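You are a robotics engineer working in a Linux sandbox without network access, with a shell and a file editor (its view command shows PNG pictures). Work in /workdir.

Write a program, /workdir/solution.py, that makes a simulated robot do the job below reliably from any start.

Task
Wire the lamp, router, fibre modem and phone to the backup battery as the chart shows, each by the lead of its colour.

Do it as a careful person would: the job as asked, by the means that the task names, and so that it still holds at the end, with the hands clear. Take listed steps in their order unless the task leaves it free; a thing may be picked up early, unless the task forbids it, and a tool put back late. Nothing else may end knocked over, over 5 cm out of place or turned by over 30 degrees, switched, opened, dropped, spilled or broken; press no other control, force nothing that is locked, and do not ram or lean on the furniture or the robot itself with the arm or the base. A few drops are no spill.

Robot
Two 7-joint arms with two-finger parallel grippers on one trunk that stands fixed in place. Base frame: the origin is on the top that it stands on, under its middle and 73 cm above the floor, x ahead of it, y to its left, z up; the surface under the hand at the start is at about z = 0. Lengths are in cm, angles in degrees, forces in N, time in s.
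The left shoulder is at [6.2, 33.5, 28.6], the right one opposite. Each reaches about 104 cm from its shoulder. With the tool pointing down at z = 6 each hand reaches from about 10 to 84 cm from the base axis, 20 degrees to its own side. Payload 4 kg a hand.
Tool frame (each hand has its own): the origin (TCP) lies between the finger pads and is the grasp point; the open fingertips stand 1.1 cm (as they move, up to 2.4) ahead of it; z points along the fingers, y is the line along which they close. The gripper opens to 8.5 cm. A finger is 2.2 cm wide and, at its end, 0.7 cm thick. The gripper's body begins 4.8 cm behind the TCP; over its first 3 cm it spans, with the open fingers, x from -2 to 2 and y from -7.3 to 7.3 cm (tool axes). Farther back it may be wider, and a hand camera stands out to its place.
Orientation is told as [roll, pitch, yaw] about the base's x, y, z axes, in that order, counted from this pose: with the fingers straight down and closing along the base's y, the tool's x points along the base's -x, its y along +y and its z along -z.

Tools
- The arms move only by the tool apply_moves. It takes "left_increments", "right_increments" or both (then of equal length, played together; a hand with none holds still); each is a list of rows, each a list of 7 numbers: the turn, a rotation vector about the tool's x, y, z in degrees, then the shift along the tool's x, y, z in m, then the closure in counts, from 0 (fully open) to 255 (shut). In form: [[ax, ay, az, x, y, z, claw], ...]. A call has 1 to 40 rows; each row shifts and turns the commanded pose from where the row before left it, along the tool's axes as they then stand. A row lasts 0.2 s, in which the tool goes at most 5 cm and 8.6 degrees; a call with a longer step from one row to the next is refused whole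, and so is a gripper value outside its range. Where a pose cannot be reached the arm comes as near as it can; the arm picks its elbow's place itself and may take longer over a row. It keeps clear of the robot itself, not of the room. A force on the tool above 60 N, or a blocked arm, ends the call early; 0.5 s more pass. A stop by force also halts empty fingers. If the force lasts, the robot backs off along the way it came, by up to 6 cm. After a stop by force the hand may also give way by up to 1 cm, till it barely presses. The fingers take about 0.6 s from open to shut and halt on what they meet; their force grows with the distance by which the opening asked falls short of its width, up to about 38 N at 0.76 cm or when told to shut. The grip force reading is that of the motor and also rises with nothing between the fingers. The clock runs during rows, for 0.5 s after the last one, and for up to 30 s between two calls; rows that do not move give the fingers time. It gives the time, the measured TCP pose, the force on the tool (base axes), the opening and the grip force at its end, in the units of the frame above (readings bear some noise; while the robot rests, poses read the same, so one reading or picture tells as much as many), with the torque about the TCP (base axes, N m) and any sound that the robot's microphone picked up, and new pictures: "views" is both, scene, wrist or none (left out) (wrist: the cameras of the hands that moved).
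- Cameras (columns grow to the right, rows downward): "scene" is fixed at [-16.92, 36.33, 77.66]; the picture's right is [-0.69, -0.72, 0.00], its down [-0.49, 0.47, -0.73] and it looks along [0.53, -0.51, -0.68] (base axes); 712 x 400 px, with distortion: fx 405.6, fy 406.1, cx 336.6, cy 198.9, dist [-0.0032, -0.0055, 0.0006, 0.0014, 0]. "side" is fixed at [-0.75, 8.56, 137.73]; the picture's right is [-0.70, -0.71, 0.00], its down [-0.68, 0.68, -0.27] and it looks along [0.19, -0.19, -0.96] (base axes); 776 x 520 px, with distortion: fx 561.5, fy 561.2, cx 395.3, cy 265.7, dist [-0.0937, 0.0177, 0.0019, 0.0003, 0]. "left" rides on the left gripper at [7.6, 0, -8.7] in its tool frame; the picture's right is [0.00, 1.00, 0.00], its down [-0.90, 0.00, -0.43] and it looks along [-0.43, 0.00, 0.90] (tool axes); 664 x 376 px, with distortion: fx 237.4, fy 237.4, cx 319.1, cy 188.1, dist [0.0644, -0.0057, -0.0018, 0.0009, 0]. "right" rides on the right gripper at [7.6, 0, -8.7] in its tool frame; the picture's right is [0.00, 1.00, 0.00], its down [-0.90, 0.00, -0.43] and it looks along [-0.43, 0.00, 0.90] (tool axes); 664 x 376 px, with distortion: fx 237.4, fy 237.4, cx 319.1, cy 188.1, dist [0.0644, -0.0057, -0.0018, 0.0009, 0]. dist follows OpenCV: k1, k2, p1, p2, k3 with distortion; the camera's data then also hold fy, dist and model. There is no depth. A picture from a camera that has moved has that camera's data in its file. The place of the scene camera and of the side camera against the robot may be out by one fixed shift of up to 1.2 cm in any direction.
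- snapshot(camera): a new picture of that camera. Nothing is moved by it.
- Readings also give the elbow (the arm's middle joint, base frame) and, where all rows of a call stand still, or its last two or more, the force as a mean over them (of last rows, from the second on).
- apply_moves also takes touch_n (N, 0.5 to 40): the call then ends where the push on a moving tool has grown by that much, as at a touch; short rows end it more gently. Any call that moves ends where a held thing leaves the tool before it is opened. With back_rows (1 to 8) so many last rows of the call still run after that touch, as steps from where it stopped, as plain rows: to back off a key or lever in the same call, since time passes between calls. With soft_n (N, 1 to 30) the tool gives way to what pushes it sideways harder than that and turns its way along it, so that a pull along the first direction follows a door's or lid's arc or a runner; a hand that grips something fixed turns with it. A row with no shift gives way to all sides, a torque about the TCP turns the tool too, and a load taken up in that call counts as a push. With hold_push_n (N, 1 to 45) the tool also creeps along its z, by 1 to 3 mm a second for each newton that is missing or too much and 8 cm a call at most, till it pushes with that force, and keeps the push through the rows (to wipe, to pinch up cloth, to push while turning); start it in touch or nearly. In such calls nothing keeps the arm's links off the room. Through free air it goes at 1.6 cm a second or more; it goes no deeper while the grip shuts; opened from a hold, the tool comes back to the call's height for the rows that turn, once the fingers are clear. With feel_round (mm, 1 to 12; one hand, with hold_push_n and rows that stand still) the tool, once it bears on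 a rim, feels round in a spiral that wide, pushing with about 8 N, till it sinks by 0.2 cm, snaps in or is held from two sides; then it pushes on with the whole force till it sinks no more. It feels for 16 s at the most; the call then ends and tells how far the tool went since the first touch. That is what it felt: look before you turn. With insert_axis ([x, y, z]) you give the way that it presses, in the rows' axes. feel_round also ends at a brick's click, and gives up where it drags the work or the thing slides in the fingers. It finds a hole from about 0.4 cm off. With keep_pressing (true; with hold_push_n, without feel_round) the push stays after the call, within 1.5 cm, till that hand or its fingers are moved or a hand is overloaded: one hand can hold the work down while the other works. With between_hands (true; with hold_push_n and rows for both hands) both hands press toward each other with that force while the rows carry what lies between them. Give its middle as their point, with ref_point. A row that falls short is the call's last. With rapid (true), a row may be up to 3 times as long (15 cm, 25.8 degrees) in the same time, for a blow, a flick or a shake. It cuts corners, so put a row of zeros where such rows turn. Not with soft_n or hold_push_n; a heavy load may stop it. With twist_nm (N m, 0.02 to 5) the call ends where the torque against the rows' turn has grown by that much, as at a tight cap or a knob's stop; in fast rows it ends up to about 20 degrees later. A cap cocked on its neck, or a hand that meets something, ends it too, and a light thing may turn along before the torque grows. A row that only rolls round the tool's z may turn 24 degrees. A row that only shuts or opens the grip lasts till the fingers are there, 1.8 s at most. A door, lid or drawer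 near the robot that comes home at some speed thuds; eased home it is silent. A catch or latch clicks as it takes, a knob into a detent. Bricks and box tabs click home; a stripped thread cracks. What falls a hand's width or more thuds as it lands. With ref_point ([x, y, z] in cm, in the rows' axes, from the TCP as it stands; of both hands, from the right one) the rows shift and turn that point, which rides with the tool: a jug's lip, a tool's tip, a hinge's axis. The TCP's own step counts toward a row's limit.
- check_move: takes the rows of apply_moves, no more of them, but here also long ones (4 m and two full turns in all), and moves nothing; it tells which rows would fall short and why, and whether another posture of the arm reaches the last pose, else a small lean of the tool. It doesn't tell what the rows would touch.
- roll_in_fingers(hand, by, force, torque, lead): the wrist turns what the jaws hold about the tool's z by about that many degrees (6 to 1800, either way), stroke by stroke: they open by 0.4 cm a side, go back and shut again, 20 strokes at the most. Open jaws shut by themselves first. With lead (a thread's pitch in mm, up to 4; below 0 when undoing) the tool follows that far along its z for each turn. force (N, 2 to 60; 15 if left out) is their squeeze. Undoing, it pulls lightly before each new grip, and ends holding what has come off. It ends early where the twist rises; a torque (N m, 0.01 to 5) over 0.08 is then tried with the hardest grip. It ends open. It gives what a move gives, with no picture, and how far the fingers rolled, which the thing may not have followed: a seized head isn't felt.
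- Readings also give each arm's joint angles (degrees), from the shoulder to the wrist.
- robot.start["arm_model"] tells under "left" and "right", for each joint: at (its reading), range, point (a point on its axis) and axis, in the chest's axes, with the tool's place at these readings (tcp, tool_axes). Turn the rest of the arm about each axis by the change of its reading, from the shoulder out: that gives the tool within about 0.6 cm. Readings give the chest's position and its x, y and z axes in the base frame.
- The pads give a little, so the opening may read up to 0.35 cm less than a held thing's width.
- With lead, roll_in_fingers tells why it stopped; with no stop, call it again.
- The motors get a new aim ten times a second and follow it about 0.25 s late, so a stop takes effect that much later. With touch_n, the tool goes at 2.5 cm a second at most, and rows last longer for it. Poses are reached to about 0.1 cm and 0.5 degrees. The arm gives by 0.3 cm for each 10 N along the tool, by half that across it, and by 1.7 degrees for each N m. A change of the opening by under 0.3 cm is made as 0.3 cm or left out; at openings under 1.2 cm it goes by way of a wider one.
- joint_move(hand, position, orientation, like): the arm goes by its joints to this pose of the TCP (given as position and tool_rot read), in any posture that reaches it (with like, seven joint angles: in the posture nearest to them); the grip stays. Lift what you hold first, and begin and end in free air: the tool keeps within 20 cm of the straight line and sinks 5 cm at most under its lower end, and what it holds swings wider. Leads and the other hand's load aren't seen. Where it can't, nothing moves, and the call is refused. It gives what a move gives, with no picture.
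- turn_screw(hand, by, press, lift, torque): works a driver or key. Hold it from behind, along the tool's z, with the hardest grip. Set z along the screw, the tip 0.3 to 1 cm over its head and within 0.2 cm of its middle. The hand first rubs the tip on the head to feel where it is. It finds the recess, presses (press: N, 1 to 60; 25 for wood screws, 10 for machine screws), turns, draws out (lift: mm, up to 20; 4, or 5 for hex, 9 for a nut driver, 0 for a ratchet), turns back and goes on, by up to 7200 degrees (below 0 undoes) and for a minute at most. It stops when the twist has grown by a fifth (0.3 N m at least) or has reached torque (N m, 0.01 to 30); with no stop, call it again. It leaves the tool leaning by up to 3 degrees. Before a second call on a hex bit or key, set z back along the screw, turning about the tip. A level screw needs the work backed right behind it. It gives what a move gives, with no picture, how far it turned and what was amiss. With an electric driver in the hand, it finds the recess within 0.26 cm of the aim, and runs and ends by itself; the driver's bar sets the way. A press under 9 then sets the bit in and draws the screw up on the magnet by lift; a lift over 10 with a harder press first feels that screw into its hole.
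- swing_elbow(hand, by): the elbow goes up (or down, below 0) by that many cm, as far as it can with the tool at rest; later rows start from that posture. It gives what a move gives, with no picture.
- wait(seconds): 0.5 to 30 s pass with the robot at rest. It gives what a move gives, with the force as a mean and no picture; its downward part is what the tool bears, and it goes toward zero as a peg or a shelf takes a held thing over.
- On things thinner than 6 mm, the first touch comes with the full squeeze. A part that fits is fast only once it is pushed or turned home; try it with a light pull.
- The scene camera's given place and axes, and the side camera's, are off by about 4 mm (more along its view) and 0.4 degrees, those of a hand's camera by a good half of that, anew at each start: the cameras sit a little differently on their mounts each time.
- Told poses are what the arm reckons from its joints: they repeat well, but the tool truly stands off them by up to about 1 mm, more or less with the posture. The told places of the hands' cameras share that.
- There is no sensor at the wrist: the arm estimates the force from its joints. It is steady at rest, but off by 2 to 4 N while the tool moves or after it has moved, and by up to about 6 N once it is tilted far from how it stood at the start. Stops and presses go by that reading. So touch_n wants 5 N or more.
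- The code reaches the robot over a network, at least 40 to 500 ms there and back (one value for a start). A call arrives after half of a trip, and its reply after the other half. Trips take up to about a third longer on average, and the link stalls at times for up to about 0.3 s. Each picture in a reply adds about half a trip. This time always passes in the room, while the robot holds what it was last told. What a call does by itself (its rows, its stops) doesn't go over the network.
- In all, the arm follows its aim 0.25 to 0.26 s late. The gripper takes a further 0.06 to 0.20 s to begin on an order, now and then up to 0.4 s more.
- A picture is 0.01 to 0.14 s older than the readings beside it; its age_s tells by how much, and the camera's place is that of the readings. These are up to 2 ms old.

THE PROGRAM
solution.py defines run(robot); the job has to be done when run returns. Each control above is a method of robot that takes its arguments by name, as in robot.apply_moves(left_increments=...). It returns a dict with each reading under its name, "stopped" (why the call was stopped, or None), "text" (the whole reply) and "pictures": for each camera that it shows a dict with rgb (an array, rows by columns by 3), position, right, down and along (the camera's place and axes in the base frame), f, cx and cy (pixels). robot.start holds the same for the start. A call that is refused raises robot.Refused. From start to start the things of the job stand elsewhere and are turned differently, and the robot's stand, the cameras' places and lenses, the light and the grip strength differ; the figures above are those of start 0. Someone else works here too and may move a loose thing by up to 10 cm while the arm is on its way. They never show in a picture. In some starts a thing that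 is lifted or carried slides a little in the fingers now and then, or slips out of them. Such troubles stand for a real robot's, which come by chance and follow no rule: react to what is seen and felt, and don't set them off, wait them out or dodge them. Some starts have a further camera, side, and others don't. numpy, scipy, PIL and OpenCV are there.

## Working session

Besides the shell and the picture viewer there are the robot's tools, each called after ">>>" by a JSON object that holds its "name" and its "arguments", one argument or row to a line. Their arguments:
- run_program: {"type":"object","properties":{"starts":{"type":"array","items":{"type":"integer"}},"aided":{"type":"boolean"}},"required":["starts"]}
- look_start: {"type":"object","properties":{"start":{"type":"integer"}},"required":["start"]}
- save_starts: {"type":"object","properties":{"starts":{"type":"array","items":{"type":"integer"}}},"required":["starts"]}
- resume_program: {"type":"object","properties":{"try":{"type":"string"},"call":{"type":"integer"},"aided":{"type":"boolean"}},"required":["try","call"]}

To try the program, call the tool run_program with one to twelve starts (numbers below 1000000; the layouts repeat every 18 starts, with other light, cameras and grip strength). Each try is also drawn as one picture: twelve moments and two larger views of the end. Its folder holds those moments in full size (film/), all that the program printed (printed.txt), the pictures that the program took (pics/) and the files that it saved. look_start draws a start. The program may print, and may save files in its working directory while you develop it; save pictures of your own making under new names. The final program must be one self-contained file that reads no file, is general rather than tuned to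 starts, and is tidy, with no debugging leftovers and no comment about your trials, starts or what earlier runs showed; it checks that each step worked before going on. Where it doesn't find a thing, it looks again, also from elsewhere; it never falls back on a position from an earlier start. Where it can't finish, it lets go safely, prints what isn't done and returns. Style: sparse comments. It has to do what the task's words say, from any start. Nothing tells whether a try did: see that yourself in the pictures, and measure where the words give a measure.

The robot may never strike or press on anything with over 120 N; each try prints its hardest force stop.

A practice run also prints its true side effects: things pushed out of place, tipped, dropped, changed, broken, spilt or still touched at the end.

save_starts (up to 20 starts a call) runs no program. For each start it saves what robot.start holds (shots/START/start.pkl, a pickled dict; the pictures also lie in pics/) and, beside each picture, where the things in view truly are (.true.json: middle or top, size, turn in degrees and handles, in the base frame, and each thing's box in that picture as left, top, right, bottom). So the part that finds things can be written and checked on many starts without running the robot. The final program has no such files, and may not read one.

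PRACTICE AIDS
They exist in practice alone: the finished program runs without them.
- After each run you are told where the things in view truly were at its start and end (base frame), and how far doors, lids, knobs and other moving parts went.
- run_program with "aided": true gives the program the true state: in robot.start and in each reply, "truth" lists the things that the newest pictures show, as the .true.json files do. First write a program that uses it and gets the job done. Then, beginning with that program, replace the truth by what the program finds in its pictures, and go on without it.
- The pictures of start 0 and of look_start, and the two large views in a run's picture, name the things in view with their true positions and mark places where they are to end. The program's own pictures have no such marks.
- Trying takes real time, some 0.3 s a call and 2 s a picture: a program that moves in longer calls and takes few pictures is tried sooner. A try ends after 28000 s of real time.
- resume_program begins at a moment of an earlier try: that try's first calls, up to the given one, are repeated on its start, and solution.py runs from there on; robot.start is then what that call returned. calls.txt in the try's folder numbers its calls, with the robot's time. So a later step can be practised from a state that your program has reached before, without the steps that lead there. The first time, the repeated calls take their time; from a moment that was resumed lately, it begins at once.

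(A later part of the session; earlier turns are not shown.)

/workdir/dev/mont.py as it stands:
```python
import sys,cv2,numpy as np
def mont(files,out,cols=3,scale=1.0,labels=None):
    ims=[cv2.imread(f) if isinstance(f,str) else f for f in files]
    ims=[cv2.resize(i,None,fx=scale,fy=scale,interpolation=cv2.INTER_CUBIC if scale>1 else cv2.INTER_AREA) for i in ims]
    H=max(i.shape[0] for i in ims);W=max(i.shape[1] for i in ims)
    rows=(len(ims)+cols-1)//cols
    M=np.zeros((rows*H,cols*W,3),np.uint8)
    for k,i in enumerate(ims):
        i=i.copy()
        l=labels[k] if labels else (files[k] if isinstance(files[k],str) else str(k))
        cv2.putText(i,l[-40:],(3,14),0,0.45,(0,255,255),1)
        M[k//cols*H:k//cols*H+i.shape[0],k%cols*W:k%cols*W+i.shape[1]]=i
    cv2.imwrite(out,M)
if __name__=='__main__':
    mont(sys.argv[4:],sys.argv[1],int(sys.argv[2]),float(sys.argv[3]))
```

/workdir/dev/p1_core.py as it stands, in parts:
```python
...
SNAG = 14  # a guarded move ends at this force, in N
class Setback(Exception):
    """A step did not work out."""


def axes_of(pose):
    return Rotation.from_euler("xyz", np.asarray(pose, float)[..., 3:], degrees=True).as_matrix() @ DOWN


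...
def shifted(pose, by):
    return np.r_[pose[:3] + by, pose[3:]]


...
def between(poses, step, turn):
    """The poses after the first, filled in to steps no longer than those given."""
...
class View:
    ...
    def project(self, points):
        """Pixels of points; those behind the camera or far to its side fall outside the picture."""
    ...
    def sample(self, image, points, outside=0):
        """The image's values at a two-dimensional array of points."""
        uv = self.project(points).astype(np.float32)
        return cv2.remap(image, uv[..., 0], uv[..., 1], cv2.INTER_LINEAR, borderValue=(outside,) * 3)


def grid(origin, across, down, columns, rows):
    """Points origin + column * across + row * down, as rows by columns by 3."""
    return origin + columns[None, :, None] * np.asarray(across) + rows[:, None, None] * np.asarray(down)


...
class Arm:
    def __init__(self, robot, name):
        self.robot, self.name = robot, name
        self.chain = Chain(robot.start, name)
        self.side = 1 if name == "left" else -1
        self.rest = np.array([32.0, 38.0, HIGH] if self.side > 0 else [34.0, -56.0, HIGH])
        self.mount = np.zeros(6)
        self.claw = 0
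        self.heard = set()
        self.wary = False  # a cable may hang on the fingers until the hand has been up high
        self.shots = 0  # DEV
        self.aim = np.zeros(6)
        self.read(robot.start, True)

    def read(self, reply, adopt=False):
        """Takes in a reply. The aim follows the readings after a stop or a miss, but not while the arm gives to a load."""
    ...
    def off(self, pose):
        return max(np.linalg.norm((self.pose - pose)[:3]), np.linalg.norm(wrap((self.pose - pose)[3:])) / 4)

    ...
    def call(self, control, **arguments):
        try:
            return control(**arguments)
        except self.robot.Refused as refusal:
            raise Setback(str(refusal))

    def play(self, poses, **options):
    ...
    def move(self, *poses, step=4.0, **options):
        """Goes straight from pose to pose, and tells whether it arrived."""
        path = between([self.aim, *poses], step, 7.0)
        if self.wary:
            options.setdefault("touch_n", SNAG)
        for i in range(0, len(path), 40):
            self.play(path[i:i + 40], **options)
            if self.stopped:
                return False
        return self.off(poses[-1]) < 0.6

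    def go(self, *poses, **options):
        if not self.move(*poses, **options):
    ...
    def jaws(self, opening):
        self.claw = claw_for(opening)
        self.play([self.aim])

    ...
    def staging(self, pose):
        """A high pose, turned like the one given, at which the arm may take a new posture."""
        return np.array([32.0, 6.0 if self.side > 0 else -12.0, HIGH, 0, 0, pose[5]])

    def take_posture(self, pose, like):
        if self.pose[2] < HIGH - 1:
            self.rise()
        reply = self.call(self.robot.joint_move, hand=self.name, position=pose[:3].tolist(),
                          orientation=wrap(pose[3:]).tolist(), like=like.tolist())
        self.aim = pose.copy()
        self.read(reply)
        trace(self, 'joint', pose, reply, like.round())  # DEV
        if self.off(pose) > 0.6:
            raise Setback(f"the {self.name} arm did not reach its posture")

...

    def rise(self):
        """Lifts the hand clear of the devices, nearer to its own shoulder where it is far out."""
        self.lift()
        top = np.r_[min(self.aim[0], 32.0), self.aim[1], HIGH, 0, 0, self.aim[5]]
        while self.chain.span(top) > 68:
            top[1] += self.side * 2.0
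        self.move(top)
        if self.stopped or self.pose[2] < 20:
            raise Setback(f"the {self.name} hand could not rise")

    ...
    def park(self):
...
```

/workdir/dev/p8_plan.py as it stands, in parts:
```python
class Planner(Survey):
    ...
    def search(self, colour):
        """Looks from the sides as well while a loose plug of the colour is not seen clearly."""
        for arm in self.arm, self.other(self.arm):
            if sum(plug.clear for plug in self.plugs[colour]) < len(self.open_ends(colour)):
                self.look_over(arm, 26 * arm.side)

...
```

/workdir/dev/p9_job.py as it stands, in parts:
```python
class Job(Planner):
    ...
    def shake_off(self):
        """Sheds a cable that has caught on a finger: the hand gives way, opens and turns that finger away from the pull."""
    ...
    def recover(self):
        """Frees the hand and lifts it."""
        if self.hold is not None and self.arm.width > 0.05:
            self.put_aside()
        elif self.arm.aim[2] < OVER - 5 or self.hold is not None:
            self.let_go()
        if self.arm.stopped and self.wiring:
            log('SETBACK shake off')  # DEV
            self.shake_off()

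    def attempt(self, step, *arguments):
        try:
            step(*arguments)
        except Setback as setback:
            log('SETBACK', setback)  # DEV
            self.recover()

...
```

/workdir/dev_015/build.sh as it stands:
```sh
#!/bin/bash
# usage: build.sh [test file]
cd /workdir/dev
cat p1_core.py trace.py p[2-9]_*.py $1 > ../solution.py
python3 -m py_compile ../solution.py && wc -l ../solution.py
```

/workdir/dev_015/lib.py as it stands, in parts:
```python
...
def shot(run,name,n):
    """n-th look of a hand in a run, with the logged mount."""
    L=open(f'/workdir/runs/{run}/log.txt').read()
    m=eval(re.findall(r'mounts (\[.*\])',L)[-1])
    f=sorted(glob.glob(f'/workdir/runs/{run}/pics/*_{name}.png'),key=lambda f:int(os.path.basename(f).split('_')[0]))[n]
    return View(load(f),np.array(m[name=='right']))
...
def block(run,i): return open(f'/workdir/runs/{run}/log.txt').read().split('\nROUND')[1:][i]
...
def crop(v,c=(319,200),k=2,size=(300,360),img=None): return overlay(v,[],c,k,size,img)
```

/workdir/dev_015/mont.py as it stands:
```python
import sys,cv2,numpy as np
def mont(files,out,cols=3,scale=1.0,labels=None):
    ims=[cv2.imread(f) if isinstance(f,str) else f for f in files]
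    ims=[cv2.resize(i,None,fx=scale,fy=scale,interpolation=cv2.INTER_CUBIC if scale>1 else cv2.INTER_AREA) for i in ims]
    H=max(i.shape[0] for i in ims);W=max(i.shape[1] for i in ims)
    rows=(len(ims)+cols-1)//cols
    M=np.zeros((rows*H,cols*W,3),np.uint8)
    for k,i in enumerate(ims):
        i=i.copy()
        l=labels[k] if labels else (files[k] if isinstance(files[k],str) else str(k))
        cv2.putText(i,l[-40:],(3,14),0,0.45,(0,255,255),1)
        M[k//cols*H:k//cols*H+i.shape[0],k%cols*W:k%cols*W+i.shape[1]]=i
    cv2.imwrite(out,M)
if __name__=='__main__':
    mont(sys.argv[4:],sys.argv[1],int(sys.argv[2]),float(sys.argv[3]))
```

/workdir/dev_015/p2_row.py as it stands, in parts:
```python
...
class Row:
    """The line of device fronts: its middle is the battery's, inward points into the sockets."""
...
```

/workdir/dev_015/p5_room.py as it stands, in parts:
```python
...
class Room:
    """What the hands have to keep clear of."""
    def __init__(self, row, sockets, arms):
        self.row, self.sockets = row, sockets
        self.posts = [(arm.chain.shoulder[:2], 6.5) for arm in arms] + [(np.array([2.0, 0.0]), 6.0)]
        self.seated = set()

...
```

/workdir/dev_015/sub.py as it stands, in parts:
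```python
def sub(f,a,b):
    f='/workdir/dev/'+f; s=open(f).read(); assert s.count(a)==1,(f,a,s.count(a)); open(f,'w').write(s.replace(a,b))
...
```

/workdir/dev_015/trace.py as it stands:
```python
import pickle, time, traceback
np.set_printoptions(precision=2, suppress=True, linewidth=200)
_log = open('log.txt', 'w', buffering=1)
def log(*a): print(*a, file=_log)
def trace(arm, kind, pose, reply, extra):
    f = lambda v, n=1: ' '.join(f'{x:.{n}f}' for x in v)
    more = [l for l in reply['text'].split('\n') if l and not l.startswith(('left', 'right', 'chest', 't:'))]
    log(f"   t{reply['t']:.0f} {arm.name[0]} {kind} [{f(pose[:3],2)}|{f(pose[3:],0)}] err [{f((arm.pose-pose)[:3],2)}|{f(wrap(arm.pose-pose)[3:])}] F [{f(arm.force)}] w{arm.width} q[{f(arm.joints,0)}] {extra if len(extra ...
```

```bash
cd /workdir; python3 - <<'E'
exec(open('/workdir/dev/sub.py').read())
sub('p5_room.py','(arm.chain.shoulder[:2], 6.5)','(arm.chain.shoulder[:2], 8.5)')
sub('p1_core.py','''        self.wary = False  # a cable may hang on the fingers until the hand has been up high
''','''        self.wary = False  # a cable may hang on the fingers until the hand has been up high
        self.barred = False  # the last move fell short without meeting anything
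''')
sub('p1_core.py','''        path = between([self.aim, *poses], step, 7.0)
        if self.wary:
            options.setdefault("touch_n", SNAG)
        for i in range(0, len(path), 40):
            self.play(path[i:i + 40], **options)
            if self.stopped:
                return False
        return self.off(poses[-1]) < 0.6
''','''        path = between([self.aim, *poses], step, 7.0)
        if self.wary:
            options.setdefault("touch_n", SNAG)
        for i in range(0, len(path), 40):
            self.play(path[i:i + 40], **options)
            if self.stopped:
                break
        self.barred = not self.stopped and self.off(poses[-1]) > 0.6
        return not (self.stopped or self.barred)
''')
sub('p1_core.py','''    def rise(self):''','''    def give_room(self):
        """Moves a little toward the middle, where neither the joints' ends nor the other arm bar the way."""
        way = (self.staging(self.aim) - self.aim)[:3]
        self.move(shifted(self.aim, way * 8 / max(np.linalg.norm(way), 8)), touch_n=SNAG)

    def rise(self):''')
sub('p9_job.py','''            self.shake_off()

''','''            self.shake_off()
        for arm in self.arms:
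            if arm.barred:
                arm.give_room()

''')
E
cat > dev/t_probe.py <<'E'

def _work(self):
    L, R = self.left, self.right
    R.park()
    L.take_posture(np.array([24., -10, 31, 0, 0, 13]), np.array([50, 30, -36, 70, 20, 76, 72.]))
    L.jaws(2.0)
    L.move(np.array([21., -13.26, 8.5, 0, 0, 13]))
    L.move(np.array([11.37, -21.55, 8.5, 0, 0, 17]), touch_n=14)
    sockets = np.array([[41.5, y, 3.5] for y in (-5, -10, -15, -20, 24.5, 9.5, -33.5, -48.5)])
    self.room = Room(Row(sockets[:4].mean(0), 0), sockets, self.arms)
    self.wiring = {'yellow':(3,4),'red':(1,5),'blue':(0,6),'green':(2,7)}
    for k in range(3):
        self.table = []
        self.attempt(self.look_over, L, 4)
        print(len(self.table), L.pose)
Job.work = _work
E
bash dev/build.sh t_probe.py
```

```text
1659 ../solution.py
```

>>> {"name": "run_program", "arguments": {
  "starts": [36]
}}

```text
start 36: the program ran to its end; ended at 43 s after 27 calls; force stops 0; side effects: none; picture: runs/030_start36/film.png
truly, at the start (base frame, cm): yellow lead middle [24.5, -41.9, 0.4]; yellow plug middle [30.6, -25.7, 0.8], turned -118.0 degrees; yellow plug middle [34.7, -29.6, 0.8], turned -106.0 degrees; red lead middle [29.3, 6.4, 0.3]; red plug middle [27.3, -10.1, 0.8], turned 94.0 degrees; red plug middle [32.5, -10.0, 0.8], turned 84.0 degrees; blue lead middle [35.7, 12.7, 0.3]; blue plug middle [31.0, -2.9, 0.8], turned -147.0 degrees; blue plug middle [36.1, -3.9, 0.8], turned 68.0 degrees; green lead middle [24.2, -33.9, 0.3]; green plug middle [14.6, -20.1, 0.8], turned 146.0 degrees; green plug middle [19.3, -18.0, 0.8], turned 171.0 degrees
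truly, at the end (base frame, cm): yellow lead middle [24.5, -41.9, 0.4]; yellow plug middle [30.6, -25.7, 0.8], turned -118.0 degrees; yellow plug middle [34.7, -29.6, 0.8], turned -106.0 degrees; red lead middle [29.3, 6.4, 0.3]; red plug middle [27.3, -10.1, 0.8], turned 94.0 degrees; red plug middle [32.5, -10.0, 0.8], turned 84.0 degrees; blue lead middle [35.7, 12.7, 0.3]; blue plug middle [31.0, -2.9, 0.8], turned -147.0 degrees; blue plug middle [36.1, -3.9, 0.8], turned 68.0 degrees; green lead middle [24.2, -33.9, 0.3]; green plug middle [14.6, -20.1, 0.8], turned 146.0 degrees; green plug middle [19.3, -18.0, 0.8], turned 171.0 degrees
0 [ 16.18 -15.44  13.38   0.     0.    16.7 ]
2 [31.46 -8.54 25.97 -0.1  -2.1   0.  ]
2 [31.53 -8.53 26.   -0.1  -1.9  -0.1 ]
Not done: the yellow lead is not plugged into the battery; the yellow lead is not plugged into its device; the red lead is not plugged into the battery; the red lead is not plugged into its device; the blue lead is not plugged into the battery; the blue lead is not plugged into its device; the green lead is not plugged into the battery; the green lead is not plugged into its device
```

```bash
cd /workdir; python3 - <<'E'
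exec(open('/workdir/dev/sub.py').read())
sub('p1_core.py','''        self.barred = False  # the last move fell short without meeting anything
''','''        self.barred = False  # the last move was refused, or fell short without meeting anything
''')
sub('p1_core.py','''        except self.robot.Refused as refusal:
            raise Setback(str(refusal))''','''        except self.robot.Refused as refusal:
            self.barred = True
            raise Setback(str(refusal))''')
sub('p1_core.py','''        if self.off(pose) > 0.6:
            raise Setback(f"the {self.name} arm did not reach its posture")''','''        self.barred = self.off(pose) > 0.6
        if self.barred:
            raise Setback(f"the {self.name} arm did not reach its posture")''')
sub('p1_core.py','''    """A step did not work out."""

''','''    """A step did not work out."""


TROUBLES = (Setback, ValueError, cv2.error)  # a fit or a cut-out can fail on a poor picture

''')
sub('p9_job.py','''        except Setback as setback:
            log('SETBACK', setback)  # DEV
''','''        except TROUBLES:
            log('SETBACK', sys.exc_info()[1], '' if sys.exc_info()[0] is Setback else traceback.format_exc())  # DEV
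''')
sub('p9_job.py','''        except Setback as setback:
            print("Trouble:", setback)''','''        except TROUBLES as trouble:
            print("Trouble:", trouble)''')
sub('p6_survey.py','''            except Setback as setback:
                log('SURVEY', setback)  # DEV
''','''            except TROUBLES:
                log('SURVEY', sys.exc_info()[1])  # DEV
''')
sub('p6_survey.py','''                except Setback as setback:
                    log('look failed', setback)  # DEV
''','''                except Setback:
                    log('look failed', sys.exc_info()[1])  # DEV
''')
sub('trace.py','import pickle, time','import pickle, sys, time')
E
grep -n "def attempt" -A8 dev/p9_job.py; bash dev/build.sh
```

```text
285:    def attempt(self, step, *arguments):
286-        try:
287-            step(*arguments)
288-        except TROUBLES:
289-            log('SETBACK', sys.exc_info()[1], '' if sys.exc_info()[0] is Setback else traceback.format_exc())  # DEV
290-            self.recover()
291-
292-    def popped(self):
293-        return any("pop" in arm.heard for arm in self.arms)
1648 ../solution.py
```

>>> {"name": "run_program", "arguments": {
  "starts": [81,77,72,83,67,99,90,56,57,58,60,61]
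}}

```text
start 81: the program ran to its end; ended at 1648 s after 637 calls; force stops 0; side effects: none; picture: runs/031_start81/film.png
truly, at the start (base frame, cm): yellow lead middle [27.6, -37.8, 0.3]; yellow plug middle [32.6, -20.9, 0.8], turned 47.0 degrees; yellow plug middle [36.6, -25.5, 0.8], turned -171.0 degrees; red lead middle [34.5, 5.2, 0.3]; red plug middle [36.4, -6.2, 0.8], turned 41.0 degrees; red plug middle [40.6, -9.2, 0.8], turned 66.0 degrees; blue lead middle [39.4, 21.9, 0.3]; blue plug middle [35.8, 7.0, 0.8], turned 59.0 degrees; blue plug middle [40.5, 4.8, 0.8], turned 81.0 degrees; green lead middle [24.9, -38.1, 0.5]; green plug middle [23.1, -21.5, 0.8], turned 52.0 degrees; green plug middle [28.3, -21.9, 0.8], turned -88.0 degrees
truly, at the end (base frame, cm): yellow lead middle [35.9, 4.4, 1.5]; yellow plug middle [45.0, 29.5, 3.5], turned 12.0 degrees; yellow plug middle [45.0, -15.0, 3.5], turned 17.0 degrees; red lead middle [31.8, 3.3, 1.4]; red plug middle [45.0, -5.0, 3.5], turned 156.0 degrees; red plug middle [44.9, 14.0, 3.6], turned -15.0 degrees; blue lead middle [35.2, -16.9, 2.4]; blue plug middle [45.0, -28.5, 3.5], turned -120.0 degrees; blue plug middle [45.0, 0.0, 3.5], turned 127.0 degrees; green lead middle [31.0, -27.1, 1.1]; green plug middle [45.0, -10.0, 3.5], turned -4.0 degrees; green plug middle [45.0, -43.5, 3.5], turned -64.0 degrees
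All four leads are plugged in.

start 77: the program ran to its end; ended at 1006 s after 401 calls; force stops 0; side effects: none; picture: runs/031_start77/film.png
truly, at the start (base frame, cm): yellow lead middle [31.8, -27.1, 0.4]; yellow plug middle [33.1, -10.6, 0.8], turned -102.0 degrees; yellow plug middle [38.3, -11.6, 0.8], turned -76.0 degrees; red lead middle [25.4, 19.9, 0.5]; red plug middle [19.6, 4.3, 0.8], turned 45.0 degrees; red plug middle [24.7, 3.1, 0.8], turned -100.0 degrees; blue lead middle [26.7, 19.8, 0.3]; blue plug middle [29.1, 2.4, 0.8], turned 102.0 degrees; blue plug middle [34.1, 5.9, 0.8], turned 123.0 degrees; green lead middle [33.2, -25.0, 0.4]; green plug middle [21.5, -13.2, 0.8], turned 154.0 degrees; green plug middle [25.6, -10.0, 0.8], turned 146.0 degrees
truly, at the end (base frame, cm): yellow lead middle [39.1, 4.8, 2.1]; yellow plug middle [45.0, 29.5, 3.5], turned 7.0 degrees; yellow plug middle [45.0, -15.0, 3.5], turned 89.0 degrees; red lead middle [30.9, 6.6, 1.1]; red plug middle [45.0, -5.0, 3.5], turned -162.0 degrees; red plug middle [45.0, 14.0, 3.5], turned 65.0 degrees; blue lead middle [35.8, -6.8, 1.2]; blue plug middle [45.0, -28.5, 3.5], turned 159.0 degrees; blue plug middle [45.0, 0.0, 3.5], turned 167.0 degrees; green lead middle [40.9, -23.4, 2.7]; green plug middle [45.0, -10.0, 3.5], turned -5.0 degrees; green plug middle [45.0, -43.5, 3.5], turned -16.0 degrees
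All four leads are plugged in.

start 72: the program ran to its end; ended at 1649 s after 672 calls; force stops 0; side effects: none; picture: runs/031_start72/film.png
truly, at the start (base frame, cm): yellow lead middle [24.5, -41.9, 0.4]; yellow plug middle [30.6, -25.7, 0.8], turned -118.0 degrees; yellow plug middle [34.7, -29.6, 0.8], turned -106.0 degrees; red lead middle [29.3, 6.4, 0.3]; red plug middle [27.3, -10.1, 0.8], turned 94.0 degrees; red plug middle [32.5, -10.0, 0.8], turned 84.0 degrees; blue lead middle [35.7, 12.7, 0.3]; blue plug middle [31.0, -2.9, 0.8], turned -147.0 degrees; blue plug middle [36.1, -3.9, 0.8], turned 68.0 degrees; green lead middle [24.2, -33.9, 0.3]; green plug middle [14.6, -20.1, 0.8], turned 146.0 degrees; green plug middle [19.3, -18.0, 0.8], turned 171.0 degrees
truly, at the end (base frame, cm): yellow lead middle [30.7, -1.0, 2.0]; yellow plug middle [40.0, 24.5, 3.5], turned 28.0 degrees; yellow plug middle [40.0, -20.0, 3.5], turned 15.0 degrees; red lead middle [33.3, 4.9, 1.9]; red plug middle [40.0, -10.0, 3.5], turned -146.0 degrees; red plug middle [40.0, 9.0, 3.5], turned 106.0 degrees; blue lead middle [32.1, -13.6, 3.1]; blue plug middle [40.0, -33.5, 3.5], turned -90.0 degrees; blue plug middle [40.0, -5.0, 3.5], turned 138.0 degrees; green lead middle [31.9, -28.6, 3.1]; green plug middle [40.0, -15.0, 3.5], turned 68.0 degrees; green plug middle [40.0, -48.5, 3.5], turned 90.0 degrees
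All four leads are plugged in.

start 83: the program ran to its end; ended at 1788 s after 643 calls; force stops 0; side effects: none; picture: runs/031_start83/film.png
truly, at the start (base frame, cm): yellow lead middle [34.4, -25.0, 0.3]; yellow plug middle [28.8, -8.9, 0.8], turned 109.0 degrees; yellow plug middle [34.0, -9.5, 0.8], turned 77.0 degrees; red lead middle [31.8, 27.2, 0.3]; red plug middle [25.0, 12.0, 0.8], turned 73.0 degrees; red plug middle [30.0, 10.6, 0.8], turned -51.0 degrees; blue lead middle [32.4, 15.4, 0.7]; blue plug middle [35.2, -0.6, 0.8], turned -133.0 degrees; blue plug middle [40.1, 0.9, 0.8], turned 163.0 degrees; green lead middle [27.3, -40.5, 0.3]; green plug middle [26.4, -23.9, 0.8], turned 61.0 degrees; green plug middle [31.6, -24.4, 0.8], turned 55.0 degrees
truly, at the end (base frame, cm): yellow lead middle [39.0, 4.6, 2.9]; yellow plug middle [45.0, 29.5, 3.5], turned 27.0 degrees; yellow plug middle [44.9, -15.0, 3.4], turned -33.0 degrees; red lead middle [34.8, -5.2, 1.5]; red plug middle [44.9, -5.0, 3.6], turned 28.0 degrees; red plug middle [44.9, 13.9, 3.5], turned 91.0 degrees; blue lead middle [41.7, -3.7, 3.5]; blue plug middle [44.9, -28.4, 3.5], turned -91.0 degrees; blue plug middle [45.0, 0.0, 3.5], turned 90.0 degrees; green lead middle [40.6, -30.2, 1.4]; green plug middle [44.9, -43.5, 3.4], turned 7.0 degrees
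All four leads are plugged in.

start 67: the program ran to its end; ended at 1102 s after 481 calls; force stops 0; side effects: none; picture: runs/031_start67/film.png
truly, at the start (base frame, cm): yellow lead middle [33.8, -28.1, 0.4]; yellow plug middle [32.8, -11.5, 0.8], turned 165.0 degrees; yellow plug middle [37.9, -12.0, 0.8], turned 89.0 degrees; red lead middle [14.8, 10.1, 0.3]; red plug middle [20.0, -5.8, 0.8], turned 119.0 degrees; red plug middle [24.6, -3.4, 0.8], turned 116.0 degrees; blue lead middle [25.8, 23.4, 0.3]; blue plug middle [32.5, 8.1, 0.8], turned 145.0 degrees; blue plug middle [36.8, 10.9, 0.8], turned 140.0 degrees; green lead middle [30.0, -31.6, 0.4]; green plug middle [21.5, -16.8, 0.8], turned 137.0 degrees; green plug middle [25.1, -16.3, 0.8], turned -118.0 degrees
truly, at the end (base frame, cm): yellow lead middle [31.3, 4.2, 1.5]; yellow plug middle [40.0, 29.5, 3.5], turned 14.0 degrees; yellow plug middle [39.9, -15.0, 3.4], turned 35.0 degrees; red lead middle [24.1, 5.2, 1.2]; red plug middle [40.0, -5.0, 3.5], turned 94.0 degrees; red plug middle [40.0, 14.0, 3.5], turned -175.0 degrees; blue lead middle [30.8, -13.4, 1.9]; blue plug middle [40.0, -28.5, 3.5], turned 104.0 degrees; blue plug middle [40.0, 0.0, 3.5], turned -148.0 degrees; green lead middle [34.4, -23.5, 2.9]; green plug middle [40.0, -43.5, 3.5], turned -90.0 degrees; green plug middle [40.0, -10.0, 3.5], turned -90.0 degrees
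All four leads are plugged in.

start 99: the program ran to its end; ended at 2078 s after 897 calls; force stops 0; side effects: none; picture: runs/031_start99/film.png
truly, at the start (base frame, cm): yellow lead middle [27.6, -37.8, 0.3]; yellow plug middle [32.6, -20.9, 0.8], turned 47.0 degrees; yellow plug middle [36.6, -25.5, 0.8], turned -171.0 degrees; red lead middle [34.5, 5.2, 0.3]; red plug middle [36.4, -6.2, 0.8], turned 41.0 degrees; red plug middle [40.6, -9.2, 0.8], turned 66.0 degrees; blue lead middle [39.4, 21.9, 0.3]; blue plug middle [35.8, 7.0, 0.8], turned 59.0 degrees; blue plug middle [40.5, 4.8, 0.8], turned 81.0 degrees; green lead middle [24.9, -38.1, 0.5]; green plug middle [23.1, -21.5, 0.8], turned 52.0 degrees; green plug middle [28.3, -21.9, 0.8], turned -88.0 degrees
truly, at the end (base frame, cm): yellow lead middle [41.8, 5.8, 3.7]; yellow plug middle [45.0, 29.5, 3.5], turned 50.0 degrees; yellow plug middle [44.9, -15.0, 3.4], turned -27.0 degrees; red lead middle [31.1, 6.7, 1.2]; red plug middle [45.0, 14.0, 3.5], turned -145.0 degrees; red plug middle [44.6, -5.0, 3.5], turned -35.0 degrees; blue lead middle [31.0, -15.7, 1.1]; blue plug middle [45.0, -28.5, 3.5], turned 117.0 degrees; blue plug middle [44.9, 0.0, 3.4], turned 136.0 degrees; green lead middle [42.7, -20.5, 3.1]; green plug middle [45.0, -10.0, 3.5], turned -90.0 degrees; green plug middle [45.0, -43.5, 3.5], turned 90.0 degrees
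All four leads are plugged in.

start 90: the program ran to its end; ended at 1264 s after 521 calls; force stops 0; side effects: none; picture: runs/031_start90/film.png
truly, at the start (base frame, cm): yellow lead middle [24.5, -41.9, 0.4]; yellow plug middle [30.6, -25.7, 0.8], turned -118.0 degrees; yellow plug middle [34.7, -29.6, 0.8], turned -106.0 degrees; red lead middle [29.3, 6.4, 0.3]; red plug middle [27.3, -10.1, 0.8], turned 94.0 degrees; red plug middle [32.5, -10.0, 0.8], turned 84.0 degrees; blue lead middle [35.7, 12.7, 0.3]; blue plug middle [31.0, -2.9, 0.8], turned -147.0 degrees; blue plug middle [36.1, -3.9, 0.8], turned 68.0 degrees; green lead middle [24.2, -33.9, 0.3]; green plug middle [14.6, -20.1, 0.8], turned 146.0 degrees; green plug middle [19.3, -18.0, 0.8], turned 171.0 degrees
truly, at the end (base frame, cm): yellow lead middle [33.3, 2.5, 2.1]; yellow plug middle [40.0, 24.5, 3.5], turned -1.0 degrees; yellow plug middle [40.0, -20.0, 3.4], turned -30.0 degrees; red lead middle [27.6, 2.7, 1.1]; red plug middle [40.0, -10.0, 3.5], turned 179.0 degrees; red plug middle [40.0, 9.0, 3.5], turned 134.0 degrees; blue lead middle [29.2, -12.9, 1.2]; blue plug middle [40.0, -33.5, 3.5], turned -177.0 degrees; blue plug middle [40.0, -5.0, 3.5], turned 148.0 degrees; green lead middle [37.3, -27.0, 2.4]; green plug middle [40.0, -15.0, 3.5], turned 7.0 degrees; green plug middle [40.0, -48.5, 3.5], turned -13.0 degrees
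All four leads are plugged in.

start 56: the program ran to its end; ended at 1895 s after 751 calls; force stops 0; side effects: none; picture: runs/031_start56/film.png
truly, at the start (base frame, cm): yellow lead middle [27.0, -26.1, 0.3]; yellow plug middle [31.8, -10.1, 0.8], turned -5.0 degrees; yellow plug middle [36.5, -12.3, 0.8], turned -7.0 degrees; red lead middle [21.3, 16.8, 0.3]; red plug middle [19.0, 0.2, 0.8], turned 93.0 degrees; red plug middle [24.2, 0.3, 0.8], turned 90.0 degrees; blue lead middle [38.4, 25.3, 0.3]; blue plug middle [36.7, 9.8, 0.8], turned 85.0 degrees; blue plug middle [41.8, 8.6, 0.8], turned 89.0 degrees; green lead middle [20.3, -41.7, 0.3]; green plug middle [21.5, -25.0, 0.8], turned 49.0 degrees; green plug middle [26.6, -26.2, 0.8], turned 92.0 degrees
truly, at the end (base frame, cm): yellow lead middle [36.6, 3.3, 1.5]; yellow plug middle [45.0, 29.5, 3.5], turned -13.0 degrees; yellow plug middle [44.9, -15.0, 3.4], turned -13.0 degrees; red lead middle [36.0, -5.8, 2.6]; red plug middle [45.0, -5.0, 3.5], turned 116.0 degrees; red plug middle [45.0, 14.0, 3.5], turned -163.0 degrees; blue lead middle [34.3, -11.8, 2.0]; blue plug middle [45.0, -28.5, 3.5], turned -162.0 degrees; blue plug middle [45.0, 0.0, 3.5], turned -148.0 degrees; green lead middle [38.4, -26.3, 3.5]; green plug middle [45.0, -10.0, 3.5], turned -38.0 degrees; green plug middle [44.9, -43.5, 3.4], turned 175.0 degrees
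All four leads are plugged in.

start 57: the program ran to its end; ended at 1012 s after 428 calls; force stops 0; side effects: none; picture: runs/031_start57/film.png
truly, at the start (base frame, cm): yellow lead middle [33.0, -29.0, 0.3]; yellow plug middle [36.6, -12.6, 0.8], turned 159.0 degrees; yellow plug middle [41.4, -14.6, 0.8], turned 65.0 degrees; red lead middle [22.7, 27.1, 0.3]; red plug middle [26.0, 10.7, 0.8], turned 112.0 degrees; red plug middle [30.9, 12.5, 0.8], turned 109.0 degrees; blue lead middle [36.6, 12.6, 0.3]; blue plug middle [28.3, -0.8, 0.8], turned 60.0 degrees; blue plug middle [32.4, -4.0, 0.8], turned 63.0 degrees; green lead middle [27.0, -40.6, 0.4]; green plug middle [20.9, -24.6, 0.8], turned 94.0 degrees; green plug middle [25.6, -24.5, 0.8], turned -78.0 degrees
truly, at the end (base frame, cm): yellow lead middle [33.6, 7.2, 1.1]; yellow plug middle [45.0, 29.5, 3.5], turned 2.0 degrees; yellow plug middle [45.0, -15.0, 3.5], turned -52.0 degrees; red lead middle [29.5, 2.9, 1.3]; red plug middle [45.0, -5.0, 3.5], turned 177.0 degrees; red plug middle [45.0, 14.0, 3.5], turned -176.0 degrees; blue lead middle [30.2, -14.9, 1.2]; blue plug middle [45.0, -28.5, 3.5], turned 150.0 degrees; blue plug middle [45.0, 0.0, 3.5], turned 78.0 degrees; green lead middle [30.9, -26.9, 1.2]; green plug middle [45.0, -10.0, 3.5], turned -3.0 degrees; green plug middle [45.0, -43.5, 3.5], turned 18.0 degrees
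All four leads are plugged in.

start 58: the program ran to its end; ended at 987 s after 419 calls; force stops 0; side effects: none; picture: runs/031_start58/film.png
truly, at the start (base frame, cm): yellow lead middle [35.9, -32.9, 0.3]; yellow plug middle [30.5, -17.1, 0.8], turned 127.0 degrees; yellow plug middle [35.6, -16.2, 0.8], turned 92.0 degrees; red lead middle [27.1, 22.4, 0.3]; red plug middle [19.9, 7.4, 0.8], turned 79.0 degrees; red plug middle [24.9, 5.9, 0.8], turned 75.0 degrees; blue lead middle [21.6, 9.2, 0.4]; blue plug middle [27.6, -6.2, 0.8], turned 144.0 degrees; blue plug middle [32.1, -3.5, 0.8], turned 108.0 degrees; green lead middle [17.9, -46.1, 0.3]; green plug middle [19.3, -29.4, 0.8], turned 53.0 degrees; green plug middle [24.3, -30.6, 0.8], turned 73.0 degrees
truly, at the end (base frame, cm): yellow lead middle [28.7, 1.4, 1.3]; yellow plug middle [40.0, 24.5, 3.5], turned 31.0 degrees; yellow plug middle [40.0, -20.0, 3.5], turned 17.0 degrees; red lead middle [24.3, -0.7, 1.2]; red plug middle [40.0, -10.0, 3.5], turned 165.0 degrees; red plug middle [40.0, 9.0, 3.4], turned -179.0 degrees; blue lead middle [29.2, -12.4, 1.6]; blue plug middle [40.0, -33.5, 3.5], turned 158.0 degrees; blue plug middle [40.0, -5.0, 3.5], turned 180.0 degrees; green lead middle [25.9, -31.9, 1.2]; green plug middle [40.0, -15.0, 3.5], turned -56.0 degrees; green plug middle [40.0, -48.5, 3.5], turned -34.0 degrees
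All four leads are plugged in.

start 60: the program ran to its end; ended at 1044 s after 382 calls; force stops 0; side effects: none; picture: runs/031_start60/film.png
truly, at the start (base frame, cm): yellow lead middle [31.5, -44.4, 0.3]; yellow plug middle [26.6, -28.5, 0.8], turned 126.0 degrees; yellow plug middle [31.7, -27.7, 0.8], turned 91.0 degrees; red lead middle [8.2, 14.5, 0.3]; red plug middle [14.3, -1.0, 0.8], turned 122.0 degrees; red plug middle [18.8, 1.6, 0.8], turned 119.0 degrees; blue lead middle [32.0, 8.7, 0.3]; blue plug middle [25.9, -5.8, 0.8], turned 70.0 degrees; blue plug middle [30.5, -8.3, 0.8], turned 73.0 degrees; green lead middle [17.5, -36.2, 0.3]; green plug middle [12.3, -20.4, 0.8], turned 76.0 degrees; green plug middle [17.4, -19.5, 0.8], turned 96.0 degrees
truly, at the end (base frame, cm): yellow lead middle [29.9, -0.1, 1.6]; yellow plug middle [40.0, 24.5, 3.5], turned 11.0 degrees; yellow plug middle [40.0, -20.0, 3.5], turned 33.0 degrees; red lead middle [24.1, 0.2, 1.2]; red plug middle [40.0, -10.0, 3.5], turned 170.0 degrees; red plug middle [40.0, 9.0, 3.5], turned -154.0 degrees; blue lead middle [27.5, -14.5, 1.4]; blue plug middle [40.0, -33.5, 3.5], turned 132.0 degrees; blue plug middle [39.9, -5.0, 3.4], turned 170.0 degrees; green lead middle [29.1, -34.8, 2.5]; green plug middle [40.0, -15.0, 3.5], turned 134.0 degrees; green plug middle [40.0, -48.5, 3.5], turned 49.0 degrees
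All four leads are plugged in.

start 61: the program ran to its end; ended at 1288 s after 504 calls; force stops 0; side effects: none; picture: runs/031_start61/film.png
truly, at the start (base frame, cm): yellow lead middle [38.3, -34.5, 0.3]; yellow plug middle [33.1, -18.7, 0.8], turned 135.0 degrees; yellow plug middle [38.3, -17.8, 0.8], turned 91.0 degrees; red lead middle [11.7, 4.8, 0.3]; red plug middle [20.1, -9.7, 0.8], turned 131.0 degrees; red plug middle [24.1, -6.4, 0.8], turned 128.0 degrees; blue lead middle [36.9, 17.2, 0.3]; blue plug middle [30.7, 1.7, 0.8], turned 100.0 degrees; blue plug middle [35.8, 0.5, 0.8], turned 95.0 degrees; green lead middle [29.4, -22.1, 0.3]; green plug middle [33.0, -7.6, 0.8], turned 78.0 degrees; green plug middle [38.2, -7.8, 0.8], turned 62.0 degrees
truly, at the end (base frame, cm): yellow lead middle [38.3, 4.5, 2.8]; yellow plug middle [45.0, 29.5, 3.5], turned -8.0 degrees; yellow plug middle [45.0, -15.0, 3.5], turned 84.0 degrees; red lead middle [29.1, 4.6, 1.3]; red plug middle [45.0, -5.0, 3.6], turned 2.0 degrees; red plug middle [44.9, 13.8, 3.5], turned 95.0 degrees; blue lead middle [41.9, -3.8, 3.5]; blue plug middle [44.9, -28.4, 3.5], turned -86.0 degrees; blue plug middle [45.0, 0.1, 3.5], turned 91.0 degrees; green lead middle [31.2, -25.9, 1.1]; green plug middle [45.0, -10.0, 3.5], turned 0.0 degrees; green plug middle [45.0, -43.5, 3.5], turned -7.0 degrees
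All four leads are plugged in.
```

```bash
cd /workdir; python3 dev/rep.py 031 99 | cut -c1-330 | tail -9; python3 dev/rep.py 031 -b 83 61 56| grep -v '^$' | cut -c1-150
```

```text
20 R1 move R (31,-5,-100) l0^ z1.27 p21 !! stopped in row 2 (right hand): the held thing left the tool; the commanded pose is now the measured one 
21 R1 direct R (30,-7,-111) l11^ z1.41 p20 g-.31,.05 ih.06,-.25,.15 T-.73 P28:-.19 P40:-.19 P40:-.16 !! the red plug would not go home  I1 S-1.23f0.00
22 R1 direct R (32,-4,-43) l11 z1.13 p19 g-.07,.01 ih.04,.15,.05 T-.79 FELT-.37,-.02,-.08 P28:-.15 P40:-.14 P40:-.11 !! the red plug would not go home  I1 S-1.23f0.00
23 R1 direct R (35,1,-15) l11 z1.07 p15 g-.03,.01 ih.07,.11,-.01 T-.55 P28:-.18 P40:-.16 P40:-.12 !! the red plug would not go home  I1 S-1.23f0.00
24 R1 direct R (37,-13,-39) l11 z1.13 p14 g.01,-.03 ih.05,.23,-.09 T-.76 FELT-.50,.03,.08 P28:-.36 P40:-.32 P40:-.26 !! the red plug would not go home  I1 S-1.23f0.00
25 R1 direct R (35,-0,-14) l11 z1.08 p12 g.13,-.01 ih.04,.13,-.05 T-.71 P28:-.31 P40:-.29 P40:-.25 !! the red plug would not go home  I1 S-1.23f0.00
26 R1 move R (37,-13,-36) l0 z1.06 p13
27 R1 direct R (32,-17,-53) l11 z1.10 p11 g-.03,-.05 ih.05,.09,.01 T-.69 P28:-.33 P40:-.28* S.25 I7 S-.05 P28:.02 I6 S-.13 P28:.01 I3 S P28:.15 I2 S1.55f0.80 P28:-.74 P40:-.71 P40:-.70 I1 S.29 P28:-.24 I0 S-.01 P28:.05 I5 S-.03 P28:.04 I4 S.29 P28:-.16

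== start 56 L 2 [] t 1895 All four leads are plugged in.
B0 Y3 Y4 
3 G7 direct R (30,-3,75) l11^ !! SNAG row 5
4 G7 direct R (35,-12,59) l11^ !! SNAG row 3
5 G7 direct R (37,-13,54) l11 !! SNAG row 3
6 G7 direct R (39,-14,49) l11b7 !! SNAG row 3
G2 
8 G7 direct R (38,-14,67) l11 !! SNAG row 3
9 G7 move R (39,-13,60) l-15T z0.96 p1
10 G7 direct R (30,-7,66) l11^ z1.66 p-10 !! SNAG row 3
B6 R1 
13 R5 tug R (30,5,-68) l30 !! the right hand fell short 
R5 
15 G7 direct R (28,-0,79) l11^ z1.22 p22 !! SNAG row 8
16 G7 direct R (37,-20,33) l11^ !! the green plug is not where it was 
17 G7 direct R (37,-20,32) l11^ !! the green plug is not where it was 
18 G7 move R (37,-20,32) l0^ z2.40 p-5
19 !! SNAG row 5 !! shake off
20 G7 move L (41,-7,76) l0b-14^ z1.61 p-9
21 G7 direct R (28,3,-43) l11 !! the green plug is not held with its pin ahead 
22 G7 direct R (25,-1,-38) l11 z1.21 p-0 !! the green plug missed its socket  S-1.23f0.00
23 G7 direct R (38,-41,31) l11b7^ z0.82 p-6 <thud> !! the green plug slid in the fingers 
G7 
== start 61 L 7 [] t 1288 All four leads are plugged in.
Y3 B0 Y4 
3 G7 direct R (38,-8,86) l11 !! SNAG row 5
4 G7 direct R (40,-13,61) l11b-14 !! SNAG row 4
5 G7 move L (40,-14,51) l30b-14 !! the left hand fell short 
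6 G7 tug L (28,-11,53) l0
G7 G2 
9 B6 move L (32,2,-68) l30b-14^
B6 R5 R1 S-1.09f0.87 
== start 83 L 11 [] t 1788 All four leads are plugged in.
B0 Y3 Y4 
3 G7 direct R (33,-8,86) l11^ !! SNAG row 4
4 G7 direct R (38,-8,73) l11 !! SNAG row 5
5 G7 direct R (39,-14,62) l11b-7 !! SNAG row 3
6 G7 direct R (35,-12,69) l11 !! SNAG row 3
7 G7 direct R (37,-13,65) l11 !! SNAG row 3
8 G7 direct R (38,-14,61) l11 !! SNAG row 3
9 G7 move R (39,-14,60) l-15T
10 !! SNAG row 4 !! shake off
G2 B6 
13 R5 direct R (30,5,-95) l11^ z0.82 p10 !! SNAG row 13
R5 R1 
16 G9 tug_other R (35,-1,-124) l0
17 G7 direct R (30,-5,110) l11^ !! SNAG row 8
18 !! the right hand could not rise  !! shake off
G7 P40:.25* S-.31f0.85 
```

```bash
cd /workdir; python3 - <<'E'
exec(open('/workdir/dev/lib.py').read())
run='031_start99'
def after(r,key):
    b=block(run,r); m=re.search(key+r'.*?look (\w+) (\d+)',b,re.S); return shot(run,m[1],int(m[2]))
vs=[after(21,'INSPECT red 1'),after(23,'INSPECT red 1'),after(25,'INSPECT red 1'),after(27,'INSPECT red 1')]
ims=[np.clip(crop(v,(319,215),2.2,(480,360)).astype(float)*1.6,0,255).astype(np.uint8) for v in vs]
mont(ims,'/workdir/view/m.png',2,1.0,['21','23','25','end'])
E
```

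```text
(no output)
```

View /workdir/view/m.png

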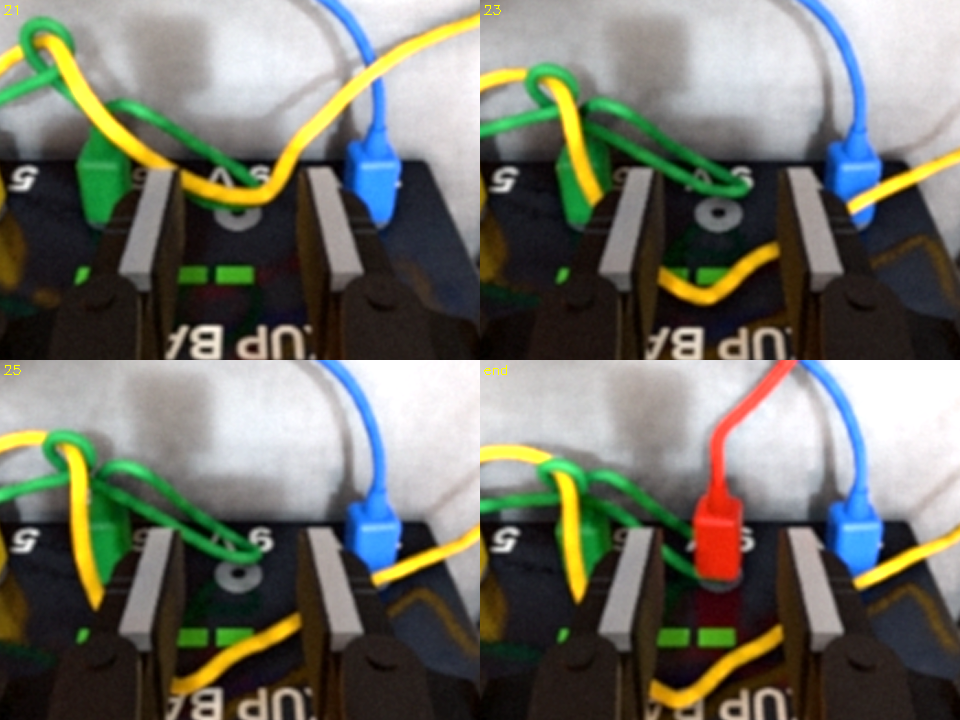

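```bash
cd /workdir; python3 - <<'E'
exec(open('/workdir/dev/lib.py').read())
def tops(items,cols,k,ys=(-22,52),xs=(-49,-10)):
    ims=[];labels=[]
    P=grid([0,0,0.8],[0,-1,0],[-1,0,0],np.arange(*ys,0.17),np.arange(*xs,0.17))
    for run,i in items:
        b=block(run,i); l=re.findall(r'look (\w+) (\d+)',b)[:2]
        a,c=[shot(run,n,int(j)) for n,j in l]
        A,C=a.sample(a.rgb,P),c.sample(c.rgb,P)
        m=(a.project(P)[...,1]<205)&(A.sum(2)>0)
        ims.append(np.where(m[...,None],A,C)[...,::-1]); labels.append(f'{run[9:]}:{i} '+' '.join(re.findall(r'CONNECT (\w+)',b)))
    mont(ims,'/workdir/view/m.png',cols,k,labels)
import inspect
open('/workdir/dev/lib.py','a').write('''
def tops(items,cols,k,ys=(-22,52),xs=(-49,-10)):
    ims=[];labels=[]
    P=grid([0,0,0.8],[0,-1,0],[-1,0,0],np.arange(*ys,0.17),np.arange(*xs,0.17))
    for run,i in items:
        b=block(run,i); l=re.findall(r'look (\\w+) (\\d+)',b)[:2]
        a,c=[shot(run,n,int(j)) for n,j in l]
        A,C=a.sample(a.rgb,P),c.sample(c.rgb,P)
        m=(a.project(P)[...,1]<205)&(A.sum(2)>0)
        ims.append(np.where(m[...,None],A,C)[...,::-1]); labels.append(f'{run[9:]}:{i} '+' '.join(re.findall(r'CONNECT (\\w+)',b)))
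    mont(ims,'/workdir/view/m.png',cols,k,labels)
''')
tops([('031_start56',i) for i in (0,2,3,4)]+[('031_start61',i) for i in (0,2,3,4)]+[('031_start83',i) for i in (0,2,3,4)],4,0.9)
E
```

```text
(no output)
```

View /workdir/view/m.png

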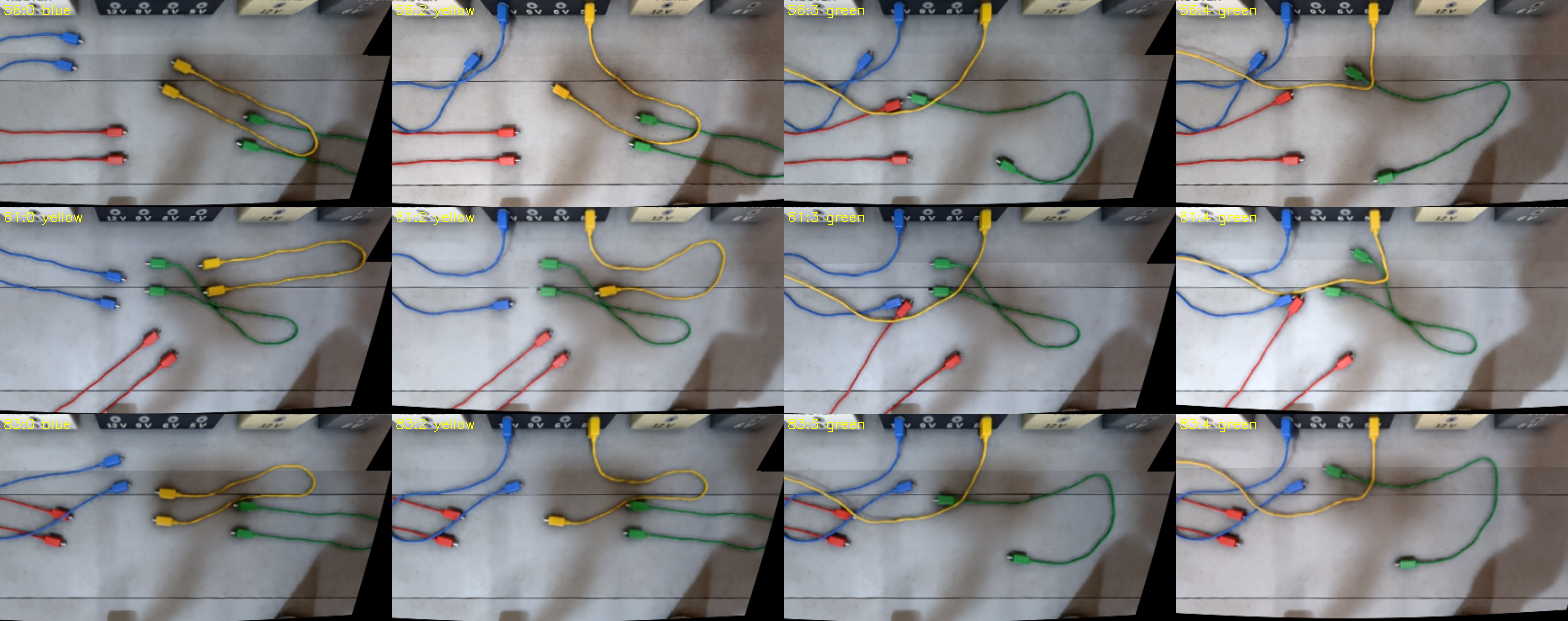

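```bash
cd /workdir; cat > dev/stats.py <<'E'
import sys,re,glob,collections
c=collections.defaultdict(collections.Counter); per=[]
for pat in sys.argv[1:]:
  for f in sorted(glob.glob(f'/workdir/runs/{pat}_start*/log.txt'),key=lambda f:int(re.search(r'start(\d+)',f)[1])):
    s=int(re.search(r'start(\d+)',f)[1]); L=open(f).read(); bl=L.split('\nROUND')[1:]; sn=0; order=''
    for b in bl:
        m=re.search(r'\nplan (\w+) .* socket (\d)',b)
        if not m: c['-']['none']+=1; continue
        b=b.split('INSPECT')[0]; k=m[2]; c[k][m[1]]+=1
        if re.search(r'SETBACK stopped.*(changed by|limit)',b): c[k]['snag']+=1; sn+=1
        elif 'would not go home' in b: c[k]['jam']+=1
        elif 'SETBACK' in b: c[k]['other']+=1
        if 'pop' in b: c[k]['pop']+=1
    per.append((s%18,s,len(bl),sn))
for k in sorted(c): print(k,dict(c[k]))
g=collections.defaultdict(list)
for l,s,n,sn in per: g[l].append(f'{n}/{sn}')
print('  '.join(f'L{l}:'+','.join(g[l]) for l in sorted(g)))
print('starts',len(per),'rounds',sum(p[2] for p in per),'snags',sum(p[3] for p in per))
E
python3 dev/stats.py 015 016 018 031
```

```text
- {'none': 16}
0 {'direct': 46}
1 {'direct': 51, 'tug': 12, 'other': 5, 'snag': 1, 'move': 4, 'jam': 5}
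2 {'move': 13, 'direct': 51, 'tug': 12, 'other': 12, 'snag': 2}
3 {'direct': 47, 'other': 1}
4 {'direct': 53, 'snag': 5, 'tug': 1, 'move': 1, 'jam': 1}
5 {'direct': 75, 'other': 22, 'move': 12, 'snag': 15, 'tug': 14}
6 {'direct': 96, 'snag': 23, 'move': 16, 'other': 35, 'tug': 9, 'jam': 3}
7 {'direct': 95, 'other': 38, 'move': 35, 'tug': 11, 'snag': 28, 'jam': 1}
9 {'tug_other': 18, 'other': 6, 'snag': 5}
L0:13/1,21/4,14/0,19/0,13/3  L1:13/1,9/1  L2:13/1,25/7  L3:10/0,11/0  L4:13/1,11/0  L5:19/0,12/0,11/0,10/0  L6:10/0,9/0  L7:12/0,13/2  L8:14/1,10/0  L9:24/4,40/9,20/6,28/5  L10:10/0,12/1  L11:16/2,12/1,18/6,20/8  L12:11/2,9/0  L13:25/2,22/2,13/2  L14:14/1,14/1  L15:9/0,9/1  L16:10/0,9/0  L17:21/2,17/2
starts 46 rounds 688 snags 79
```

```bash
cd /workdir; python3 - <<'E'
import re,glob,collections
for run in ['%03d'%k for k in range(7,16)]:
    out=[]
    for f in sorted(glob.glob(f'runs/{run}_start*/log.txt'))[:5]:
        L=open(f).read(); bl=L.split('\nROUND')[1:]; o=''
        for b in bl:
            m=re.search(r'\nplan direct .* socket (\d)',b)
            if m and 'SETBACK' not in b.split('INSPECT')[0]: o+=m[1]
        out.append(f'{o}/{len(bl)}')
    print(run,len(glob.glob(f'runs/{run}_start*')),*out)
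E
python3 dev/stats.py 012 013 | tail -2 | cut -c1-400
```

```text
007 1 /0
008 2 /20 /20
009 4 /6 /15 /20 /20
010 6 0342756/30 3042751/30 03472651/8 30472615/9 30472651/9
011 1 6/3
012 8 037251621/40 03725146/12 30725146/16 30725146/12 30725146/12
013 1 /0
014 1 /0
015 12 03427651/13 30421657/25 034742651/13 30472651/19 30472651/14
L0:40/9,0/0  L1:12/1  L3:12/2  L4:12/1  L6:11/0  L7:8/0  L9:13/0  L13:16/3
starts 9 rounds 124 snags 16
```

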